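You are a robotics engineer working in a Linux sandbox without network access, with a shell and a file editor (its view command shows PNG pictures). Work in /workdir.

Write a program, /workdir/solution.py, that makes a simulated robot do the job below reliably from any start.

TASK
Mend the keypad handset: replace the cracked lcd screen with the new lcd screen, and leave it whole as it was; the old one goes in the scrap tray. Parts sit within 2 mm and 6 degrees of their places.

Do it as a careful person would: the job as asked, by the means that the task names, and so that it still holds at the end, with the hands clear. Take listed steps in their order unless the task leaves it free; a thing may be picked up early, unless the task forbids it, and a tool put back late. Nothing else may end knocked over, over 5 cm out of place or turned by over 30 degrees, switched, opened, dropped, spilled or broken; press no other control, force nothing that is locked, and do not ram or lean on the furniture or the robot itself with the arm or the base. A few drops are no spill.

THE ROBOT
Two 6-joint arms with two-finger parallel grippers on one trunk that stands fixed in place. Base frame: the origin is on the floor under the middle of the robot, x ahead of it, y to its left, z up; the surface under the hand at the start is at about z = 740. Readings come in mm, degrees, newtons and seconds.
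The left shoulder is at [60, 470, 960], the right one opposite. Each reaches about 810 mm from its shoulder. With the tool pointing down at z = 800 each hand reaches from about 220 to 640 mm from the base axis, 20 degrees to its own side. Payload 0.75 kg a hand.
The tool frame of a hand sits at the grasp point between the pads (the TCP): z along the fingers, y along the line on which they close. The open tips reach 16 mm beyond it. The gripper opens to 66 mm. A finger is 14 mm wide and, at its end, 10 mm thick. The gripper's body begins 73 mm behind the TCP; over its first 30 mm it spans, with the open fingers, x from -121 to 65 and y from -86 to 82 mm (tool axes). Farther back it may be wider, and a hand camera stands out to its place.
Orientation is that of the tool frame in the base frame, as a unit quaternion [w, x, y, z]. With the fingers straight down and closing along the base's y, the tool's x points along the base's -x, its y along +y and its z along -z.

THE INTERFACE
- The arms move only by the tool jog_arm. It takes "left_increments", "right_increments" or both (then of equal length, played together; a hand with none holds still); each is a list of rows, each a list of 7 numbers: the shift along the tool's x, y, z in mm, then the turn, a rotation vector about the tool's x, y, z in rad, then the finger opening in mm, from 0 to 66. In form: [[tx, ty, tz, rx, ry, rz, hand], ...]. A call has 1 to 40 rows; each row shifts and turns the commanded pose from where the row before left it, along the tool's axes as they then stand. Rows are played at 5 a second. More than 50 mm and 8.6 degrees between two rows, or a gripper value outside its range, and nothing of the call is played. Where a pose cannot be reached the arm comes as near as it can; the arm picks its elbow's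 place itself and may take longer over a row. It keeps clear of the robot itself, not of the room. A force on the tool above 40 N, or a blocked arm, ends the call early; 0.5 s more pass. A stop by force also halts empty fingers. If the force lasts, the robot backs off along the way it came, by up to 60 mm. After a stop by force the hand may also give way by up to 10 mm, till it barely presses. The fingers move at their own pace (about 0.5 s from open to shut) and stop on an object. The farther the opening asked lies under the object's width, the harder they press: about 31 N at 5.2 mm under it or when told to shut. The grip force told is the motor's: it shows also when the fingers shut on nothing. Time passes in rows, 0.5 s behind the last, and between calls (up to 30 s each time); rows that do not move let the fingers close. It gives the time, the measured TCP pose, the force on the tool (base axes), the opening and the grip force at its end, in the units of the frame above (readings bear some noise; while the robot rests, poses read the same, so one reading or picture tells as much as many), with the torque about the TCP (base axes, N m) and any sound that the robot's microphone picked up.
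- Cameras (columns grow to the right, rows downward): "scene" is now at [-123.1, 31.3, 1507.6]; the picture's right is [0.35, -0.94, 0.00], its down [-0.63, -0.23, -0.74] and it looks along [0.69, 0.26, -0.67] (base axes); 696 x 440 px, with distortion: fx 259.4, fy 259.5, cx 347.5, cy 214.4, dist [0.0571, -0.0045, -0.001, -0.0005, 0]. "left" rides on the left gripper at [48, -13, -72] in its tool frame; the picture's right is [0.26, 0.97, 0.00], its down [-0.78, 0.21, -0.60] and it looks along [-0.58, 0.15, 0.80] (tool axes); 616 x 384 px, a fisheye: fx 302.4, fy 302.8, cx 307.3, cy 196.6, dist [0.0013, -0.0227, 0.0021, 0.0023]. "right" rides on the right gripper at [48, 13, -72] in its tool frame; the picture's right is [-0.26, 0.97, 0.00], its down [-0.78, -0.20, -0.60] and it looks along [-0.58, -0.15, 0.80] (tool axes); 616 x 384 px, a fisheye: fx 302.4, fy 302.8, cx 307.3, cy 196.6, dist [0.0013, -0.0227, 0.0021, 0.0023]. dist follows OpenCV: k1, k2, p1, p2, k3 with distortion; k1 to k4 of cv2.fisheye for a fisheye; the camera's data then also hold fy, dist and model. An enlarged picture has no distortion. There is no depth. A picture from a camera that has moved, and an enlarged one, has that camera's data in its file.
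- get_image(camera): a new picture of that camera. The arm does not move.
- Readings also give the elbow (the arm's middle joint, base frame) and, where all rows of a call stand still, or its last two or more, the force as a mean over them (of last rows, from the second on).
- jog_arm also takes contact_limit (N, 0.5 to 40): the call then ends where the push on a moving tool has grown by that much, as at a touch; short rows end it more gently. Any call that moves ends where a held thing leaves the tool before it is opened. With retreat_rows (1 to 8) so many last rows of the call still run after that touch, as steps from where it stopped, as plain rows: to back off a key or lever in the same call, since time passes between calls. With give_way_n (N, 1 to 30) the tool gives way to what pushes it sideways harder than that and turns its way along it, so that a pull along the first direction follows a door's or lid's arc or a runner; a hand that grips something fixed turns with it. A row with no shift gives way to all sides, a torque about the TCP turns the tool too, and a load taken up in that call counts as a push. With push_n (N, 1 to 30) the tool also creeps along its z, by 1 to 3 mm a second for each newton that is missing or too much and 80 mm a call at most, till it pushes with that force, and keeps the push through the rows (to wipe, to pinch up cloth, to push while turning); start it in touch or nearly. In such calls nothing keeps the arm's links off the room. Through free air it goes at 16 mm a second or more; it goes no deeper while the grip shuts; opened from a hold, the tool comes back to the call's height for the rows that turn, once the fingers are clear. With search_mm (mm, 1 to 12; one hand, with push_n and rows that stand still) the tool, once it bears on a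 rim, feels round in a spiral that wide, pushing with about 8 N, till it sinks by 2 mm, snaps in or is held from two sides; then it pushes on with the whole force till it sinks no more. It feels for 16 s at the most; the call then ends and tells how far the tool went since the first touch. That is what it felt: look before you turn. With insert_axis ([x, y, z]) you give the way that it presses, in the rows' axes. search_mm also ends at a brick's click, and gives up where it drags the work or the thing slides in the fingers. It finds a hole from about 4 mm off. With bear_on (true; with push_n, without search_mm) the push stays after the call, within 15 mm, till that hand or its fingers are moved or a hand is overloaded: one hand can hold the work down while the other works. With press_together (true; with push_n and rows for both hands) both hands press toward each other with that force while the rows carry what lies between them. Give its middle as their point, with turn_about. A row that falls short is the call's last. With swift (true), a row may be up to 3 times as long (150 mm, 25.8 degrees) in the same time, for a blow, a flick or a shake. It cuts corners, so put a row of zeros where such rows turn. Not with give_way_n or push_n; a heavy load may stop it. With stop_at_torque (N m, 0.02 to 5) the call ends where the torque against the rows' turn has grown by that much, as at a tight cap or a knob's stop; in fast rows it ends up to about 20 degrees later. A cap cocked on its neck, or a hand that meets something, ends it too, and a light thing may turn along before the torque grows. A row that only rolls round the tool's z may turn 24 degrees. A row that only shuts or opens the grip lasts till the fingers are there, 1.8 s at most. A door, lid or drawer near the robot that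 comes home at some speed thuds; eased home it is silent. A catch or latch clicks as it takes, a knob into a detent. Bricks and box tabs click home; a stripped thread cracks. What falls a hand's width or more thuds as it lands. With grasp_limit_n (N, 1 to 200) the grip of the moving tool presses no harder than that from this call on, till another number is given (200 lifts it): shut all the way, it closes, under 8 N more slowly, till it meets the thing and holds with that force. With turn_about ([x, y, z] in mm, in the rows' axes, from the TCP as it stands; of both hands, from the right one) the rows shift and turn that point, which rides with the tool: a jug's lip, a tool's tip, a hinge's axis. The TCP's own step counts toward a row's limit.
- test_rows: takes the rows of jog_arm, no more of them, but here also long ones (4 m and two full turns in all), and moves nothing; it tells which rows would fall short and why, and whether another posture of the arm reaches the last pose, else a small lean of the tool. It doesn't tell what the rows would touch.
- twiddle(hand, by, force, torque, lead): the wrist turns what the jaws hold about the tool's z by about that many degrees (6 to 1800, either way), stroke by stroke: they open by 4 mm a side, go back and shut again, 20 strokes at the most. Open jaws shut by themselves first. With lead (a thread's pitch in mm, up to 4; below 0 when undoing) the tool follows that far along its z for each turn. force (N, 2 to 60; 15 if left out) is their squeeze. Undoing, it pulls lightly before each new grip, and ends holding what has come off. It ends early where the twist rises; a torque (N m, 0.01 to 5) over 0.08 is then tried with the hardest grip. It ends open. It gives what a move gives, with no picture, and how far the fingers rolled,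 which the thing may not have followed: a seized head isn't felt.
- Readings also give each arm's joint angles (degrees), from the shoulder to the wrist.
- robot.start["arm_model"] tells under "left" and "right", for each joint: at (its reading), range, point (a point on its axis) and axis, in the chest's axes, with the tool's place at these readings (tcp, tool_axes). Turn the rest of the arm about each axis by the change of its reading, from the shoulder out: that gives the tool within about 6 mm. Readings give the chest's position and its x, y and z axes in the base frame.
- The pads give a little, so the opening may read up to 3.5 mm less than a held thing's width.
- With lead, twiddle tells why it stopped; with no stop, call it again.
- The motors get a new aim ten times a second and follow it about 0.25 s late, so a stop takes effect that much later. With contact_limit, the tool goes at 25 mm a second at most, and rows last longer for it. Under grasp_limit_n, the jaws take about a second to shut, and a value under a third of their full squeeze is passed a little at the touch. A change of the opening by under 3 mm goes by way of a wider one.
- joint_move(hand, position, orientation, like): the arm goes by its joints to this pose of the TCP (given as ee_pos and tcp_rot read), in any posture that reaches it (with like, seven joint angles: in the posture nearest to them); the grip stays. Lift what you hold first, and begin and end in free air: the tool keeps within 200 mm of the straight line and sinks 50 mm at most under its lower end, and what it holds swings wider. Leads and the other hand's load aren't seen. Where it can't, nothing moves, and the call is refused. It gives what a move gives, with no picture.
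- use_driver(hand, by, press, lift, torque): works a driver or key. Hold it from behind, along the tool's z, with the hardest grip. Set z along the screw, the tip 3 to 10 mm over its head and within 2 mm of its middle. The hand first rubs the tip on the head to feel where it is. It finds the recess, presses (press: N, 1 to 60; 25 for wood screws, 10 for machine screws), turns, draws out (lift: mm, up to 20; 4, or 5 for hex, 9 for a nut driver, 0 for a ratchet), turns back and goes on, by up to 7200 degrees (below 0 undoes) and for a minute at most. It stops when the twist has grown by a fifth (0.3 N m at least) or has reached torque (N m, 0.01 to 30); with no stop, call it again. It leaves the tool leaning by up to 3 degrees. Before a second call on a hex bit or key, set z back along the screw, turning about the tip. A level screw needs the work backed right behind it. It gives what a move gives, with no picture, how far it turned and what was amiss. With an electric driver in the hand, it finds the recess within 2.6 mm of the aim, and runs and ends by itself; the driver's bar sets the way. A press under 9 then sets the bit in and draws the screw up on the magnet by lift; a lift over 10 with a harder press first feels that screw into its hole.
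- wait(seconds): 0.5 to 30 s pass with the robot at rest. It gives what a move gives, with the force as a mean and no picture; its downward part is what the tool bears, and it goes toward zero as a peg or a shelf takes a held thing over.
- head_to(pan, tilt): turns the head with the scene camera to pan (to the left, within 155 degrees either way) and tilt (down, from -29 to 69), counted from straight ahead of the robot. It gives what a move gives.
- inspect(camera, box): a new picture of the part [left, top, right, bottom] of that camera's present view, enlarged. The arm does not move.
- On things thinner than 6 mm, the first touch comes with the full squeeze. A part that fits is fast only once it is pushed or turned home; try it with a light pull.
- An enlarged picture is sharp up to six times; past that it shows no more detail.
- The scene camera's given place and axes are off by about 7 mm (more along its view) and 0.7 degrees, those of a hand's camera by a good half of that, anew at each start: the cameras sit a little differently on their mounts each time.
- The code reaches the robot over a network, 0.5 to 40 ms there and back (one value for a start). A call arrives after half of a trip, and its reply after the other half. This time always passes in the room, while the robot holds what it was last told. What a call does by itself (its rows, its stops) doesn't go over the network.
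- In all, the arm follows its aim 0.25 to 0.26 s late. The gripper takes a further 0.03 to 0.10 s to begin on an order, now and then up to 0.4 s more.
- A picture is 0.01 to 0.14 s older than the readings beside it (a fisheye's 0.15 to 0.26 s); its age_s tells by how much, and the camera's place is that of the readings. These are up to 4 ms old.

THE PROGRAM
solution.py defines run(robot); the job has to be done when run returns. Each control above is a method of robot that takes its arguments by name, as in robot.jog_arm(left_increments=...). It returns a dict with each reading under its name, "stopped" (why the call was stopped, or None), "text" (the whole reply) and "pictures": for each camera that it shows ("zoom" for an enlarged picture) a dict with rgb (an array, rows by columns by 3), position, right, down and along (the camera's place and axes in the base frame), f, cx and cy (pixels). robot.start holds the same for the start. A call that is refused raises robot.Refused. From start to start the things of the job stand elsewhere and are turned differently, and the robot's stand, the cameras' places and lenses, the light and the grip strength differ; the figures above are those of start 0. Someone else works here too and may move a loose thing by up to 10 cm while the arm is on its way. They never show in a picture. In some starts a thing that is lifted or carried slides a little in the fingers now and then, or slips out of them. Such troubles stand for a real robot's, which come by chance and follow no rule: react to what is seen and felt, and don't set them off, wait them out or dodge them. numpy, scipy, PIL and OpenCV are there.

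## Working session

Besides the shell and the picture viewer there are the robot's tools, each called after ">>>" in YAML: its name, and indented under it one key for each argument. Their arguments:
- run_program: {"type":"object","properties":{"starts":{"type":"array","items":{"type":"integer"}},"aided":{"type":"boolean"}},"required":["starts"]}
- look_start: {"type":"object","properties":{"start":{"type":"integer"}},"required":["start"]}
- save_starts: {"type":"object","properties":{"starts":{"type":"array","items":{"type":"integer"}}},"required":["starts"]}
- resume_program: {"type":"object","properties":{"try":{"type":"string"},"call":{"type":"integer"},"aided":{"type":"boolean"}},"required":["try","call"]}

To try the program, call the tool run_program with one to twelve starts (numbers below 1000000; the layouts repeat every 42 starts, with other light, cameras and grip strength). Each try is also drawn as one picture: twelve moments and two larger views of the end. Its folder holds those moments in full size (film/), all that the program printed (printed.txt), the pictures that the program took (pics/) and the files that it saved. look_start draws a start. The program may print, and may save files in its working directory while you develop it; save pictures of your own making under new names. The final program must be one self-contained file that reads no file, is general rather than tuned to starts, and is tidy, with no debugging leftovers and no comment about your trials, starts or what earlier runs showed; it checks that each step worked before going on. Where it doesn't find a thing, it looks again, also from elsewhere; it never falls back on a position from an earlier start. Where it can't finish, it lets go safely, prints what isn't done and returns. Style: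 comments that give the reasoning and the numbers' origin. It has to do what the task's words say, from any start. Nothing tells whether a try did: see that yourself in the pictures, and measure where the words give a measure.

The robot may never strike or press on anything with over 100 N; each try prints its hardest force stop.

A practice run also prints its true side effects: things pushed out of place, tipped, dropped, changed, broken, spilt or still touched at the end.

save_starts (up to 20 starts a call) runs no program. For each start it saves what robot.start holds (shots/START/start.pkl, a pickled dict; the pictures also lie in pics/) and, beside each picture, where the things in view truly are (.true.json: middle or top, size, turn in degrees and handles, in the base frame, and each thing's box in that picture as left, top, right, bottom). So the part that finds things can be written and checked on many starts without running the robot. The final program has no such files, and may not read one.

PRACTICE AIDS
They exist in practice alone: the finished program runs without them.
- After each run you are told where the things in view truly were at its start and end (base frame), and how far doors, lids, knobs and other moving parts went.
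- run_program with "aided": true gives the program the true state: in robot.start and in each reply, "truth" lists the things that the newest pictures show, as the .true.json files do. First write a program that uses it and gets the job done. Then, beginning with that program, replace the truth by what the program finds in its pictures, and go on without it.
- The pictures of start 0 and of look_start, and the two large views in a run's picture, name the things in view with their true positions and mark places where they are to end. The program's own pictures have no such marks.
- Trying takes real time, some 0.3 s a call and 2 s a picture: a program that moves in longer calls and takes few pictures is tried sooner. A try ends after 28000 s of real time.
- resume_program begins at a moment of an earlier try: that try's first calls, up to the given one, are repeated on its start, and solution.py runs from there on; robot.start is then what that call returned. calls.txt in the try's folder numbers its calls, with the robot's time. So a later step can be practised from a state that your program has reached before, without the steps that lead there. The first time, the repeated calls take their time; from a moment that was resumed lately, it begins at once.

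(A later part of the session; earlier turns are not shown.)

View /tmp/m.png

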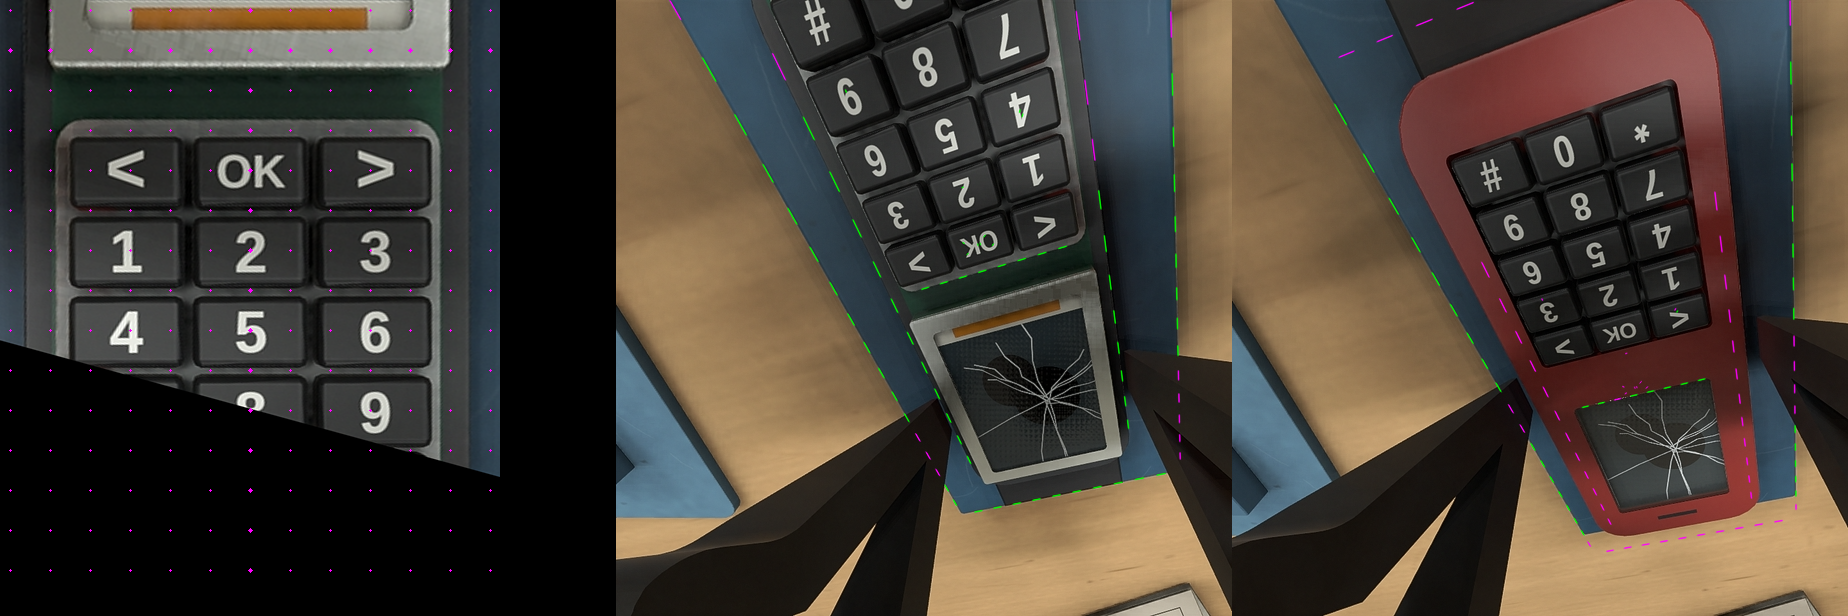

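```bash
cd /workdir; ls; ls dev runs; cat dev/mk.sh; cat dev/core.py
```

```text
dev
pics
runs
shots
solution.py
start0
dev:
an1.py
an2.py
an3.py
ba1.py
ba2.py
ba3.py
ba4.py
ba5.py
ba6.py
ba7.py
ba8.py
base.py
core.py
devtools.py
e1.py
e2.py
e3.py
e4.py
hook.py
job.py
kin.py
mk.sh
mont.py
off.py
old
reach.py
t1.py
t2.py
things.py
trk.py
vis.py

runs:
002_start2
003_start2
004_start2
005_start2
006_start2
007_start2
008_start2
009_start2
#!/bin/bash
cd /workdir; cat dev/core.py dev/things.py dev/job.py "$@" > solution.py; python3 -c "import solution"
import cv2
import numpy as np
from scipy.ndimage import gaussian_filter1d
from scipy.spatial.transform import Rotation

inv = np.linalg.inv
norm = np.linalg.norm


class Trouble(Exception):
    """A step could not be done or did not pass its check."""


# ---------------------------------------------------------------- poses

def pose(x=0.0, y=0.0, z=0.0, roll=0.0, pitch=0.0, yaw=0.0):
    """A 4 x 4 pose from mm and degrees."""
    T = np.eye(4)
    T[:3, :3] = Rotation.from_euler("xyz", [roll, pitch, yaw], degrees=True).as_matrix()
    T[:3, 3] = x, y, z
    return T


def from_vector(v):
    """A pose from a shift (mm) and a rotation vector (degrees)."""
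    T = np.eye(4)
    T[:3, :3] = Rotation.from_rotvec(v[3:], degrees=True).as_matrix()
    T[:3, 3] = v[:3]
    return T


def to_vector(T):
    return np.r_[T[:3, 3], Rotation.from_matrix(T[:3, :3]).as_rotvec(degrees=True)]


def gap(A, B):
    """Shift and turn that take pose A to pose B, along the axes that both are given in."""
    turn = Rotation.from_matrix(B[:3, :3] @ A[:3, :3].T).as_rotvec(degrees=True)
    return np.r_[B[:3, 3] - A[:3, 3], turn]


def moved(T, v):
    """Pose T shifted and turned about its own origin by v, along the outer axes."""
    M = from_vector(np.r_[v, np.zeros(6 - len(v))])
    M[:3, :3] = M[:3, :3] @ T[:3, :3]
    M[:3, 3] += T[:3, 3]
    return M


def raised(T, dz):
    return moved(T, [0.0, 0.0, dz])


def apply(T, points):
    return np.asarray(points, float) @ T[:3, :3].T + T[:3, 3]


def yaw_of(T):
    return np.degrees(np.arctan2(T[1, 0], T[0, 0]))


def camera_pose(picture):
    T = np.eye(4)
    axes = np.stack([picture["right"], picture["down"], picture["along"]], axis=1)
    T[:3, :3] = Rotation.from_matrix(axes).as_matrix()
    T[:3, 3] = picture["position"]
    return T


# ---------------------------------------------------------------- edges in pictures

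BRIGHT = np.array([1, 1, 1]) / 3.0
RED = np.array([1.0, -0.5, -0.5])
BLUE = np.array([-1.0, 0.0, 1.0])
YELLOW = np.array([0.3, 0.7, -1.0])
ORANGE = np.array([1.0, 0.0, -1.0])
GREEN = np.array([-0.5, 1.0, -0.5])
ANY = np.zeros(3)


def line(a, b, colour, piece=5.0):
    """Edge pieces (start, end, colour) from a to b; the colour is stronger on their left."""
    a, b = np.array(a, float), np.array(b, float)
    count = max(1, int(round(norm(b - a) / piece)))
    ends = a + np.linspace(0, 1, count + 1)[:, None] * (b - a)
    return np.c_[ends[:-1], ends[1:], np.tile(colour, (count, 1))]


def rectangle(x0, x1, y0, y1, z, colour, corner=1.0, piece=5.0, sides="rfln"):
    """The right, far, left and near side of a level rectangle with the colour inside."""
    c = corner
    ends = {"r": ((x0 + c, y0, z), (x1 - c, y0, z)), "f": ((x1, y0 + c, z), (x1, y1 - c, z)),
            "l": ((x1 - c, y1, z), (x0 + c, y1, z)), "n": ((x0, y1 - c, z), (x0, y0 + c, z))}
    return np.vstack([line(*ends[s], colour, piece) for s in sides] + [np.zeros((0, 9))])


def facing(eye, x0, x1, y0, y1):
    """The sides of an upright box whose outer walls show from eye, and the others."""
    shows = {"r": eye[1] < y0, "f": eye[0] > x1, "l": eye[1] > y1, "n": eye[0] < x0}
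    return [s for s in shows if shows[s]], [s for s in shows if not shows[s]]


def pixels(picture, points):
    """Where points given in the camera's axes show in the picture."""
    x, y, z = np.moveaxis(points, -1, 0)
    if picture.get("model") == "fisheye":
        radius = np.maximum(np.hypot(x, y), 1e-9)
        angle = np.arctan2(radius, z)
        scale = angle * np.polyval([*picture["dist"][::-1], 1.0], angle ** 2) / radius
    else:
        scale = 1.0 / np.maximum(z, 1.0)
        if picture.get("model") == "radial":
            k1, k2 = picture["dist"][:2]
            scale = scale * np.polyval([k2, k1, 1.0], np.minimum((x * x + y * y) * scale ** 2, 4.0))
    return np.stack([picture["f"] * x * scale + picture["cx"],
                     picture.get("fy", picture["f"]) * y * scale + picture["cy"]], axis=-1)


def piece_pixels(picture, T, edges):
    """Both ends of each piece in the picture, and its normal toward the coloured side."""
    a, b = pixels(picture, apply(T, edges[:, :3])), pixels(picture, apply(T, edges[:, 3:6]))
    along = (b - a) / np.maximum(norm(b - a, axis=1), 1e-6)[:, None]
    return a, b, np.c_[along[:, 1], -along[:, 0]]


def measure_edges(picture, T, edges, reach):
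    """For each piece the best edge within reach pixels across it, and whether there is one.

    The edge is chosen on the logarithm of the colours, which ignores shade and colour cast, and
    placed on the plain colours, where blur spreads it evenly to both sides."""
    a, b, normal = piece_pixels(picture, T, edges)
    across = np.arange(-np.ceil(reach) - 5, np.ceil(reach) + 5.1, 0.5)
    spots = a[:, None] + np.linspace(0.05, 0.95, 9)[None, :, None] * (b - a)[:, None]
    grid = (spots[:, :, None] + across[:, None] * normal[:, None, None]).astype(np.float32)
    grid = grid.reshape(-1, len(across), 2)
    profile = cv2.remap(picture["rgb"].astype(np.float32), grid[..., 0], grid[..., 1],
                        cv2.INTER_LINEAR, borderMode=cv2.BORDER_REPLICATE)
    profile = profile.reshape(len(edges), 9, len(across), 3).mean(axis=1)
    step = 5 * gaussian_filter1d(np.log(profile + 12), 2.0, axis=1, order=1)
    score = (step * edges[:, None, 6:9]).sum(axis=2)
    unsigned = ~edges[:, 6:9].any(axis=1)
    score[unsigned] = np.abs(step[unsigned]).mean(axis=2)
    peak = np.zeros(score.shape, bool)
    peak[:, 1:-1] = (score[:, 1:-1] >= score[:, :-2]) & (score[:, 1:-1] >= score[:, 2:])
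    merit = score * peak * (np.abs(across) <= reach) * np.exp(-0.5 * (across / reach) ** 2)
    rows, best = np.arange(len(edges)), merit.argmax(axis=1)
    found = merit[rows, best] > 0.035
    slope = gaussian_filter1d(profile, 1.6, axis=1, order=1)
    slope = (slope * slope[rows, best][:, None]).sum(axis=2)
    near = np.clip(best[:, None] + np.arange(-3, 4), 1, len(across) - 2)
    best = near[rows, slope[rows[:, None], near].argmax(axis=1)]
    lo, mid, hi = (slope[rows, best + k] for k in (-1, 0, 1))
    offset = across[best] + np.clip(0.25 * (lo - hi) / np.minimum(lo - 2 * mid + hi, -1e-9), -0.5, 0.5)
    size = np.array(picture["rgb"].shape[1::-1])
    inside = (np.minimum(a, b) > 3).all(axis=1) & (np.maximum(a, b) < size - 4).all(axis=1)
    return (a + b) / 2 + offset[:, None] * normal, found & inside, inside


def misses(picture, T, edges, spots):
    a, _, normal = piece_pixels(picture, T, edges)
    return ((spots - a) * normal).sum(axis=1)


class Fit:
    """A thing's pose in the camera's axes, and how well its edges bear that out."""

    def __init__(self, T, hits, shown, spread):
        self.T, self.hits, self.shown, self.spread = T, hits, shown, spread
        self.share = hits / max(shown, 1)


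def fit_edges(views, guess, slack, reach):
    """Moves the guessed pose till the model's edges lie on those of the pictures.

    views: (picture, edges as a function of the pose) for pictures from one camera place.
    slack: how far the guess may be off, along and about the thing's own axes (mm, degrees).
    reach: the first search width in mm; it narrows to three pixels."""
    slack = np.maximum(np.array(slack, float), 1e-3)
    widest = max(3.0, reach * views[0][0]["f"] / norm(guess[:3, 3]))
    v = np.zeros(6)
    for width in [*np.geomspace(widest, 3.0, 2 + int(2.5 * np.log(widest / 3))), 3.0]:
        T = guess @ from_vector(v)
        seen = []
        for picture, model in views:
            edges = model(T)
            if len(edges) < 4:
                return Fit(guess, 0, 0, slack)
            spots, found, inside = measure_edges(picture, T, edges, width)
            seen.append((picture, edges[found], spots[found], inside.sum()))

        def errors(u):
            return np.concatenate([misses(p, guess @ from_vector(u), e, s) for p, e, s, _ in seen])

        r = errors(v)
        J = np.stack([(errors(v + 0.01 * d) - r) / 0.01 for d in np.eye(6)], axis=1)
        scale, step = width / 6, np.zeros(6)
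        for loosen in (4, 2, 1, 1, 1, 1):
            weight = 1 / ((loosen * scale) ** 2 + (r + J @ step) ** 2)
            weight *= weight * (loosen * scale) ** 2
            H = J.T @ (weight[:, None] * J) + np.diag(slack ** -2)
            step = np.linalg.solve(H, -J.T @ (weight * r) - v / slack ** 2)
        v = v + step
    hits = int((np.abs(errors(v)) < 1.0).sum())
    return Fit(guess @ from_vector(v), hits, sum(s[3] for s in seen), np.sqrt(np.diag(inv(H))))


def rectify(picture, T, xs, ys, z):
    """The picture redrawn on the level z of frame T (camera's axes); NaN where it shows nothing."""
    points = apply(T, np.stack(np.meshgrid(xs, ys, [z], indexing="ij"), axis=-1)[:, :, 0])
    spots = np.clip(pixels(picture, points), -9, 9999).astype(np.float32)
    blur = 0.4 * (xs[1] - xs[0]) * picture["f"] / norm(points.mean(axis=(0, 1)))
    rgb = cv2.GaussianBlur(picture["rgb"].astype(np.float32), (0, 0), max(blur, 0.3))
    return cv2.remap(rgb, spots[..., 0], spots[..., 1], cv2.INTER_LINEAR, borderValue=[np.nan] * 3)


def search(picture, guess, edges, radius, turn, step, count):
    """The likeliest poses within radius mm and turn degrees of the guess, in its own plane."""
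    middles = (edges[:, :2] + edges[:, 3:5]) / 2
    normals = (edges[:, 3:5] - edges[:, :2]) @ [[0, 1.0], [-1.0, 0]]
    normals /= norm(normals, axis=1)[:, None]
    size = norm(middles, axis=1).max()
    n, m = int(radius / step) + 1, int(size / step) + 2
    axis = step * np.arange(-n - m, n + m + 1)
    kinds, kind = np.unique(edges[:, [2, 6, 7, 8]], axis=0, return_inverse=True)
    levels = {z: np.log(rectify(picture, guess, axis, axis, z) + 12) for z in set(kinds[:, 0])}
    slopes = []
    for z, *colour in kinds:
        slope = np.array(np.gradient(cv2.GaussianBlur(levels[z] @ np.float32(colour), (5, 5), 0.9)))
        slopes.append(np.nan_to_num(slope / np.sqrt((slope ** 2).sum(axis=0) + 0.04 ** 2)))
    best, yaws = np.full((2 * n + 1, 2 * n + 1), -np.inf), np.zeros((2 * n + 1, 2 * n + 1))
    for yaw in np.linspace(-turn, turn, 1 + 2 * int(np.ceil(np.radians(turn) * size / (1.5 * step)))):
        R = pose(yaw=yaw)[:2, :2]
        score = np.zeros(best.shape, np.float32)
        cells = np.rint(middles @ R.T / step).astype(int) + m
        for (i, j), (nx, ny), k in zip(cells, np.float32(normals @ R.T), kind.ravel()):
            gx, gy = slopes[k][:, i:i + 2 * n + 1, j:j + 2 * n + 1]
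            score += nx * gx + ny * gy
        yaws[score > best] = yaw
        best = np.maximum(best, score)
    poses = []
    for _ in range(count):
        i, j = np.unravel_index(best.argmax(), best.shape)
        poses.append(guess @ pose((i - n) * step, (j - n) * step, yaw=yaws[i, j]))
        best[max(i - 2, 0):i + 3, max(j - 2, 0):j + 3] = -np.inf
    return poses


# ---------------------------------------------------------------- the arms

TIP = pose(3.7, 0, 15.0)
FINGER_SKEW = 4.25


def finger_edges(opening):
    """The fingers' outline as their own camera sees it, in the frame of the tips."""
    pieces = []
    for side in (-1, 1):
        y = side * (opening / 2 - 0.18)
        near, far = np.array([4.9, y, 0]), np.array([-4.9, y, 0])
        back, out = np.array([-0.28, side * 0.098, -1]), np.array([0.28, side * 0.44, -1])
        outer = near + [0, side * 2.46, 0]
        pieces += [line(near - [1.5, 0, 0], far + [1.5, 0, 0], -side * BRIGHT, 2.3),
                   line(far + 2 * back, far + 40 * back, -side * BRIGHT, 4),
                   line(outer + 2 * out, outer + 28 * out, side * BRIGHT, 3.6)]
    edges = np.vstack(pieces)
    skew = pose(pitch=FINGER_SKEW)
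    return np.c_[apply(skew, edges[:, :3]), apply(skew, edges[:, 3:6]), edges[:, 6:]]


class Chain:
    """Kinematics of one arm, from the joint angles (degrees) to the fingertips."""
    JOINTS = [0, 1, 3, 4, 5, 6]

    def __init__(self, model, chest):
        self.at = np.array(model["at"])[self.JOINTS]
        self.range = np.array(model["range"])[self.JOINTS]
        self.points = np.array(model["point"])[self.JOINTS] + chest
        self.axes = np.array(model["axis"])[self.JOINTS]
        self.axes /= norm(self.axes, axis=1)[:, None]
        tool = np.eye(4)
        tool[:3, :3] = Rotation.from_matrix(np.transpose(model["tool_axes"])).as_matrix()
        tool[:3, 3] = np.add(model["tcp"], chest)
        self.home = tool @ TIP
        self.shoulder = self.points[1]
        self.wrist = apply(inv(self.home), self.points[4])

    def forward(self, q):
        """The tips' pose, and its change for a degree of each joint."""
        turns = Rotation.from_rotvec(self.axes * (q - self.at)[:, None], degrees=True).as_matrix()
        T, axes, points = np.eye(4), [], []
        for axis, point, turn in zip(self.axes, self.points, turns):
            axes.append(T[:3, :3] @ axis)
            points.append(apply(T, point))
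            link = np.eye(4)
            link[:3, :3], link[:3, 3] = turn, point - turn @ point
            T = T @ link
        T = T @ self.home
        return T, np.vstack([np.radians(np.cross(axes, T[:3, 3] - np.array(points)).T), np.transpose(axes)])

    def inverse(self, T, q):
        for _ in range(60):
            at, J = self.forward(q)
            step = np.linalg.solve(J.T @ J + 1e-4 * np.eye(6), J.T @ gap(at, T))
            q = q + step * min(1.0, 10 / max(np.abs(step).max(), 1e-9))
            q[2] = max(q[2], 15.0)
            if np.abs(step).max() < 1e-4:
                break
        return q

    def stretch(self, T):
        """How far the wrist is from the shoulder with the tips at T."""
        return norm(apply(T, self.wrist) - self.shoulder)


class Arm:
    SCATTER = np.array([0.05, 0.13, 0.12, 0.12, 0.16, 0.10])

    def __init__(self, robot, side):
        self.robot, self.side = robot, side
        start = robot.start
        self.chain = Chain(start["arm_model"][side], np.array(start["chest position"]))
        self.lens = start["pictures"][side]
        self.twist = np.eye(4)
        self.read(start)
        self.command = self.reading
        self.grip = float(np.clip(self.opening, 0, 66))
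        self.camera = inv(self.reading) @ camera_pose(self.lens)
        self.calibrated = False
        self.sounds = ""
        self.lag = np.array([[0, -0.6, 0.25, 0, -0.3, 0], [0.38, 0.8, 0.55, 0.3, 0.15, 0.35]]).T
        self.lag_cov = np.tile(np.diag([0.3, 0.12]) ** 2, (6, 1, 1))

    def read(self, reply):
        w, x, y, z = reply[self.side + "_tcp_rot"]
        tool = np.eye(4)
        tool[:3, :3] = Rotation.from_quat([x, y, z, w]).as_matrix()
        tool[:3, 3] = reply[self.side + "_ee_pos"]
        told = np.array(reply[self.side + "_joint angles"])[Chain.JOINTS]
        at, J = self.chain.forward(told)
        weight = np.array([1, 1, 1, 0.6, 0.6, 0.6])
        A = np.vstack([J * weight[:, None], np.eye(6)])
        self.q = told + np.linalg.lstsq(A, np.r_[gap(at, tool @ TIP) * weight, np.zeros(6)], rcond=None)[0]
        self.reading = self.chain.forward(self.q)[0]
        self.opening = reply[self.side + "_opening"]
        self.force = np.array(reply[self.side + "_force"])

    @property
    def tips(self):
        return self.reading @ self.twist

    @property
    def eye(self):
        return self.tips @ self.camera

    def joints_for(self, tips, near=None):
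        return self.chain.inverse(tips @ inv(self.twist), self.q if near is None else near)

    def aim(self, q, way=0.0):
        """The command under which the joints rest at q, or slide to it in the given ways."""
        return self.chain.forward(q + self.lag[:, 0] + way * self.lag[:, 1])[0]

    def send(self, aims, grip=None, **options):
        """Sends the command through the given poses, one row or more for each."""
        if grip is not None:
            self.grip = float(grip)
        rows, tool = [], self.command @ inv(TIP)
        for aim in aims:
            way = gap(tool, aim @ inv(TIP))
            for left in range(int(max(norm(way[:3]) / 45, norm(way[3:]) / 8)) + 1, 0, -1):
                v = to_vector(inv(tool) @ aim @ inv(TIP)) / left
                shift, turn = np.round(v[:3], 1), np.round(np.radians(v[3:]), 3)
                tool = tool @ from_vector(np.r_[shift, np.degrees(turn)])
                rows.append([*shift.tolist(), *turn.tolist(), self.grip])
        self.command = tool @ TIP
        before = self.q
        for k in range(0, len(rows), 40):
            reply = self.robot.jog_arm(**{self.side + "_increments": rows[k:k + 40]}, **options)
            self.read(reply)
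            self.sounds += "".join(line for line in reply["text"].splitlines() if line.startswith("heard"))
            if reply["stopped"]:
                self.command = self.aim(self.q)
                self.lag_cov[:, 0, 0] += 0.5 ** 2
                raise Trouble(f"the {self.side} arm was stopped: {reply['stopped']}")
        self.lag_cov[:, 0, 0] += 0.02 ** 2 + (0.01 * norm((self.q - before)[:5])) ** 2

    def run_joints(self, path, free=True, rest=True, **options):
        """Drives the joints through path, each pushed through its friction the way it has to go."""
        ways = np.clip(np.diff([self.q, *path], axis=0) / 0.04, -1, 1)
        aims = [self.aim(self.q, ways[0])] + [self.aim(q, way) for q, way in zip(path, ways)]
        aims += aims[-1:] * 2 + [self.aim(path[-1])] * (2 if rest else 0)
        self.send(aims, **options)
        if free:
            for j in np.flatnonzero(np.abs(ways[-1]) == 1):
                h, P = np.array([1.0, ways[-1, j]]), self.lag_cov[j]
                gain = P @ h / (h @ P @ h + self.SCATTER[j] ** 2)
                self.lag[j] += gain * np.clip(path[-1][j] - self.q[j], -1.0, 1.0)
                self.lag_cov[j] = P - np.outer(gain, h @ P) + np.diag([0.01, 0.01]) ** 2
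            self.lag[:, 1] = np.clip(self.lag[:, 1], 0.1, 1.4)

    def move(self, target, step=25.0, **options):
        """Moves the tips straight to target, step mm a row, slower over the last rows."""
        way, path = gap(self.tips, target), [self.q]
        count = int(max(norm(way[:3]) / step, norm(way[3:]) / 6)) + 1
        shares = np.r_[1:count, count - np.array([0.5, 0.15, 0] if step > 10 else [0])] / count
        for share in shares:
            path.append(self.joints_for(moved(self.tips, way * share), path[-1]))
        self.run_joints(path[1:], **options)

    def nudge(self, target, **options):
        """One small correction toward target, by the big joints as far as they can do it."""
        dq = self.joints_for(target) - self.q
        wrist = dq[3:] * (np.abs(dq[3:]) > [0.3, 0.0, 0.12])
        J = self.chain.forward(self.q)[1]
        big = np.linalg.solve(J[:3, :3], J[:3] @ dq - J[:3, 3:] @ wrist)
        big *= np.abs(big) > [0.012, 0.03, 0.03]
        self.run_joints([self.q + np.r_[big, wrist]], **options)

    def off(self, target):
        return norm(target[:3, 3] - self.tips[:3, 3])

    def wiggle(self):
        """Rocks the wrist to and fro, so that the tips sweep about a millimetre each way."""
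        q = self.chain.inverse(self.command, self.q)
        self.send([self.chain.forward(q + [0, 0, 0, 0, turn, 0])[0] for turn in (0.4, 0.4, -0.4, -0.4, 0, 0)])

    def settle(self, target, good, tries):
        """Nudges till good(the error that is left, in mm and degrees) holds."""
        for _ in range(tries):
            if good(gap(self.tips, target)):
                return True
            self.nudge(target)
        return good(gap(self.tips, target))

    def set_grip(self, opening, **options):
        self.send([self.command] * 3, opening, **options)

    def photo(self, points, margin=8):
        """An enlarged picture of the hand's camera that holds the given points."""
        spots = pixels(self.lens, apply(inv(self.eye), points))
        size = np.array(self.lens["rgb"].shape[1::-1])
        lo = np.clip(spots.min(axis=0) - margin, [70, 0], size - [170, 100])
        hi = np.clip(spots.max(axis=0) + margin, lo + 100, size - [70, 0])
        return self.robot.inspect(camera=self.side, box=[int(v) for v in (*lo, *hi)])["pictures"]["zoom"]

    def calibrate(self):
        """Finds the camera's true place from the fingers, seen at two openings."""
        views = []
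        for opening in (66, 40):
            self.set_grip(opening)
            edges = finger_edges(self.opening)
            views.append((self.photo(apply(self.tips, edges[:, :3]), 20), lambda T, e=edges: e))
        fits = [fit_edges(views, inv(self.camera) @ pose(x, y, 0), [4, 4, 4, 0.3, 0.3, 0.3], 3.0)
                for x in (-4, 0, 4) for y in (-4, 0, 4)]
        best = max(fits, key=lambda f: f.hits)
        if best.share > 0.7:
            self.camera, self.calibrated = inv(best.T), True
        return self.calibrated

    def level_by(self, T):
        """Takes T, a level thing in the camera's axes, to correct the hand's read tilt."""
        up = (self.reading @ self.camera @ T)[:3, 2]
        fix = Rotation.align_vectors([[0, 0, 1.0]], [up])[0].as_matrix()
        self.twist = np.eye(4)
        self.twist[:3, :3] = self.reading[:3, :3].T @ fix @ self.reading[:3, :3]


def hand_pose(lean, x=0.0, y=0.0, z=0.0):
    """The tips over a part's frame: closing across it, the fingers leaning ahead along its x."""
    return pose(x, y, z, pitch=180 - lean)
```

```bash
cd /workdir; cat dev/things.py; cat dev/hook.py; cat dev/off.py; cat dev/t2.py
```

```text
# ---------------------------------------------------------------- the things

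TABLE = 740.0


def outline(eye, x, y, top, bottom, colour, corner, piece):
    """The outline of an upright box: top edges, or bottom edges where a wall shows."""
    shown, hidden = facing(eye, -x, x, -y, y)
    sides = [rectangle(-x, x, -y, y, top, colour, corner, piece, hidden)]
    if bottom is not None:
        sides.append(rectangle(-x, x, -y, y, bottom, colour, corner, piece, shown))
    return np.vstack(sides)


def holder_edges(eye):
    return rectangle(-80.3, 80.3, -42, 42, -15.4, BLUE, 3, 8)


def body_edges(eye):
    return np.vstack([rectangle(-56, 56, -23.6, 23.6, -0.7, -BLUE, 9, 8, "lr"),
                      rectangle(-50, -6.15, -20, 20, 1.4, -GREEN, 3, 4, "f")])


def board_edges(eye):
    return rectangle(-85, 85, -64.9, 64.9, -5, BLUE, 12, 8)


def tray_edges(eye):
    return outline(eye, 40, 55, 18, -4, YELLOW, 10, 8)


def front_edges(eye):
    return np.vstack([outline(eye, 57.9, 25.2, 5.8, None, RED, 12, 6),
                      rectangle(-48.6, -8.3, -18.45, 18.45, 5.8, -RED),
                      rectangle(4.65, 45.05, -16.5, 16.5, 5.8, -RED)])


def bezel_edges(eye):
    return np.vstack([outline(eye, 25.2, 20.3, 5.1, None, BRIGHT, 2, 4),
                      rectangle(-21.5, 21.5, -16.5, 16.5, 5.1, -BRIGHT, 2, 4)])


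def lcd_edges(eye):
    return np.vstack([outline(eye, 23, 18, 4, None, BRIGHT, 4, 4),
                      rectangle(-18.1, 21.9, -16.5, 16.5, 4, -BRIGHT, 1, 4),
                      rectangle(-23, -19, -12, 12, 4, ORANGE, 0.7, 4, "rfl")])


class Thing:
    """Something known by its edges; pose is where it was last seen, in the base frame."""

    def __init__(self, name, edges, half, level, step):
        self.name, self.edges, self.half, self.level, self.step = name, edges, half, level, step
        self.pose = None

    def model(self, T):
        return self.edges(inv(T)[:3, 3])

    def corners(self, T, margin=0.0):
        x, y = np.add(self.half, margin)
        return apply(T, [(x, y, 0), (x, -y, 0), (-x, y, 0), (-x, -y, 0)])

    def fit(self, picture, guess, slack, reach=2.0):
        return fit_edges([(picture, self.model)], guess, slack, reach)

    def find(self, picture, guess, radius, turn, height=5.0, tilt=2.0, count=3):
        """The best fit within radius mm and turn degrees of the guess (camera's axes)."""
        poses = search(picture, guess, self.model(guess), radius, turn, self.step, count)
        slack = [2 * self.step, 2 * self.step, height, tilt, tilt, 3.0]
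        return max((self.fit(picture, T, slack, 2.5 * self.step) for T in poses), key=lambda f: f.hits)


class Phone(Thing):
    """The phone's body in its holder; once learnt, the signs on the keys sharpen its pose."""

    def __init__(self):
        super().__init__("phone holder", lambda eye: np.vstack([holder_edges(eye), body_edges(eye)]),
                         (80, 42), TABLE + 30, 3.0)
        self.signs = None

    def fit(self, picture, guess, slack, reach=2.0):
        fit = super().fit(picture, guess, slack, reach)
        if self.signs is None or picture["f"] < 2 * norm(guess[:3, 3]):
            return fit
        views = [(picture, self.model), (picture, lambda T: self.signs)]
        fine = max((fit_edges(views, fit.T @ pose(x), np.minimum(slack, [1, 1, 1, 0.3, 0.3, 0.5]), 0.5)
                    for x in (0, -0.8, 0.8)), key=lambda f: f.hits)
        fit.T, fit.spread, fit.signs = fine.T, fine.spread, fine.hits - fit.hits
        return fit

    def learn_signs(self, picture, T):
        xs, ys = np.arange(-48, -9, 0.1), np.arange(-17, 17, 0.1)
        grey = rectify(picture, T, xs, ys, 7.0).mean(axis=2)
        on_key = (np.abs((xs + 32.4) % 8 - 4) < 2.7)[:, None] & (np.abs((ys + 6.15) % 12.3 - 6.15) < 4)
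        white = on_key & (grey > np.nanpercentile(grey[on_key], [30, 99]).mean())
        pieces = []
        for contour in cv2.findContours(white.astype(np.uint8), cv2.RETR_LIST, cv2.CHAIN_APPROX_NONE)[0]:
            points = np.c_[xs[contour[:, 0, 1]], ys[contour[:, 0, 0]], np.full(len(contour), 7.0)]
            pieces += [np.r_[a, b, -BRIGHT] for a, b in zip(points[::16], points[8::16]) if norm(a - b) > 0.7]
        if len(pieces) < 20:
            return
        edges = np.array(pieces)
        spots, found, _ = measure_edges(picture, T, edges, 3.0)
        a, b, _ = piece_pixels(picture, T, edges)
        rays = np.c_[(spots - [picture["cx"], picture["cy"]]) / picture["f"], np.ones(len(edges))] @ T[:3, :3]
        eye = inv(T)[:3, 3]
        shift = eye + rays * ((7.0 - eye[2]) / rays[:, 2:]) - (edges[:, :3] + edges[:, 3:6]) / 2
        self.signs = (edges + np.c_[shift, shift, np.zeros((len(edges), 3))])[found]


class Part(Thing):
    """A part of the phone. It lies at place in the frame of site, or sits at held in the fingers."""

    def __init__(self, name, edges, half, site, place, seat, grip_height, clear):
        super().__init__(name, edges, half, None, 1.0)
        self.site, self.place, self.seat = site, place, seat
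        self.grip_height, self.clear = grip_height, clear
        self.width = 2 * half[1]
        self.held = None

    def hand(self, lean):
        corner = 4.9 * np.sin(np.radians(lean - FINGER_SKEW))
        return hand_pose(lean, corner * 0.8, 0, self.grip_height + corner * 0.7)


# ---------------- dev only
import pickle, traceback
from PIL import Image
np.set_printoptions(linewidth=200,formatter={'float':lambda x:'%.2f'%x})
class Log:
    def __init__(s,robot):
        s.robot=robot; s.start=robot.start; s.Refused=robot.Refused; s.log=[]
    def __getattr__(s,n):
        f=getattr(s.robot,n)
        def g(**kw):
            r=f(**kw)
            d={k:v for k,v in r.items() if k not in('pictures',)}
            s.log.append((n,kw,d))
            for l in r['text'].split('\n'):
                if l.startswith('heard') or 'stopped' in l: note('   >>',l)
            return r
        return g
_N={'n':0,'pic':None,'lines':[],'robot':None}
def note(*w,site=None):
    c=len(_N['robot'].log)
    if len(w)==5 and isinstance(w[2],Fit):
        what,th,fit,pic,eye=w
        if pic is not _N['pic']:
            _N['pic']=pic; _N['n']+=1; _N['fits']=[]
            Image.fromarray(pic['rgb']).save('k%03d.jpg'%_N['n'],quality=97)
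        _N['fits'].append((what,th.name,fit.T,th.model(fit.T)))
        pickle.dump(dict(pic={k:v for k,v in pic.items() if k!='rgb'},fits=_N['fits'],eye=eye,call=c),open('k%03d.pkl'%_N['n'],'wb'))
        T=eye@fit.T if site is None else inv(site.pose)@eye@fit.T
        line='%d k%d %s %s %d/%d+%d %s'%(c,_N['n'],what,th.name,fit.hits,fit.shown,getattr(fit,'signs',0),to_vector(T))
    else: line='%d   '%c+' '.join(str(x) for x in w)
    _N['lines'].append(line)
_run=run
def run(robot):
    robot=Log(robot); _N['robot']=robot
    try: _run(robot)
    except Exception:
        _N['lines'].append(traceback.format_exc()); print(traceback.format_exc()[-500:])
    finally:
        open('notes.txt','w').write('\n'.join(_N['lines'])+'\n')
        pickle.dump(({k:v for k,v in robot.start.items() if k!='pictures'},robot.log),open('log.pkl','wb'))
import sys,json,glob,pickle; sys.path.insert(0,'/workdir/dev')
exec(open('/workdir/dev/core.py').read()); exec(open('/workdir/dev/devtools.py').read())
from scipy.optimize import least_squares
def kept(f):
    d=pickle.load(open(f+'.pkl','rb')); d['pic']['rgb']=np.array(Image.open(f+'.png').convert('RGB')); return d
def ortho(pic,T,x,y,z,s,grid=10):
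    X,Y=np.meshgrid(x[1]-(np.arange(int((x[1]-x[0])*s))+.5)/s,y[1]-(np.arange(int((y[1]-y[0])*s))+.5)/s,indexing='ij')
    uv=pixels(pic,apply(T,np.stack([X,Y,0*X+z],-1))).astype(np.float32)
    im=cv2.remap(pic['rgb'],uv[...,0],uv[...,1],cv2.INTER_CUBIC)
    if grid:
        for a in range(int(np.ceil(x[0]/grid))*grid,x[1],grid):
            for b in range(int(np.ceil(y[0]/grid))*grid,y[1],grid):
                cv2.circle(im,(int((y[1]-b)*s),int((x[1]-a)*s)),2 if a==0 or b==0 else 1,(255,0,255),-1)
    return im
def bundle(pics,Ts,modelf,par,free,rngs=(8,4,3)):
    par=dict(par);Ts=list(Ts)
    for rng in rngs:
        eyes=[inv(T)[:3,3] for T in Ts]; D=[]
        for i,(p,T,e) in enumerate(zip(pics,Ts,eyes)):
            M,ok,_=measure_edges(p,T,modelf(par,e,i),rng);D.append((M,ok))
        n=len(free);v=np.zeros(n+6*len(pics))
        def res(i,v):
            q=dict(par);q.update({k:par[k]+x for k,x in zip(free,v)})
            return misses(pics[i],Ts[i]@from_vector(v[n+6*i:n+6*i+6]),modelf(q,eyes[i],i)[D[i][1]],D[i][0][D[i][1]])
        r=[];J=[]
        for i in range(len(pics)):
            r0=res(i,v);Ji=np.zeros((len(r0),len(v)))
            for k in [*range(n),*range(n+6*i,n+6*i+6)]:
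                u=v.copy();u[k]+=1e-4;Ji[:,k]=(res(i,u)-r0)/1e-4
            r.append(r0);J.append(Ji)
        r=np.concatenate(r);J=np.vstack(J)
        for sc in (4,2,1,1,1,1,1):
            s=sc*rng/6;w=s**2/(s**2+(r+J@v)**2)**2
            H=J.T@(w[:,None]*J)+np.diag(np.r_[np.ones(n)*.1,np.ones(len(v)-n)*.05]);v=np.linalg.solve(H,-J.T@(w*r))
        par.update({k:par[k]+x for k,x in zip(free,v)})
        Ts=[T@from_vector(v[n+6*i:n+6*i+6]) for i,T in enumerate(Ts)]
    sd=np.sqrt(np.diag(inv(H)))[:n]*.4
    print('med %.2f'%np.median(np.abs(r+J@v)),' '.join('%s=%.2f(%.2f)'%(k,par[k],s) for k,s in zip(free,sd)))
    return par,Ts
def rectn(x0,x1,y0,y1,z,c,m=1,n=(5,5),sides='rfln'):
    ends={"r":((x0+m,y0,z),(x1-m,y0,z)),"f":((x1,y0+m,z),(x1,y1-m,z)),"l":((x1-m,y1,z),(x0+m,y1,z)),"n":((x0,y1-m,z),(x0,y0+m,z))}
    return np.vstack([line(*ends[s],c,norm(np.subtract(*ends[s]))/n[s in'fn']) for s in sides]+[np.zeros((0,9))])
def show(ims,cols,f='/tmp/m.png',scale=1):
    H=max(i.shape[0] for i in ims);W=max(i.shape[1] for i in ims);m=np.zeros((H*((len(ims)+cols-1)//cols),W*cols,3),np.uint8)
    for k,i in enumerate(ims): m[k//cols*H:k//cols*H+i.shape[0],k%cols*W:k%cols*W+i.shape[1]]=i
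    if scale!=1:m=cv2.resize(m,None,fx=scale,fy=scale,interpolation=cv2.INTER_AREA)
    Image.fromarray(m).save(f)
exec(open('/workdir/dev/off.py').read()); exec(open('/workdir/dev/things.py').read())
D='/workdir/runs/007_start2/'
K=lambda n:kept(glob.glob(D+n+'_*.png')[0][:-4])
ph=Phone(); d=K('10'); f=ph.find(d['pic'],d['T'],40,10); print(f.hits,f.shown)
ph.learn_signs(d['pic'],f.T); print(len(ph.signs))
ims=[ortho(d['pic'],f.T,(-55,5),(-25,25),7,10,4)]
for n in ('10','12','21','37','03'):
    d=K(n); f=ph.find(d['pic'],d['T'],40,10); print(f.hits,f.shown,f.signs,f.spread)
    if n in('12','03'): ims.append(draw(d['pic'],f.T,np.vstack([ph.model(f.T),ph.signs])))
show(ims,3)
```

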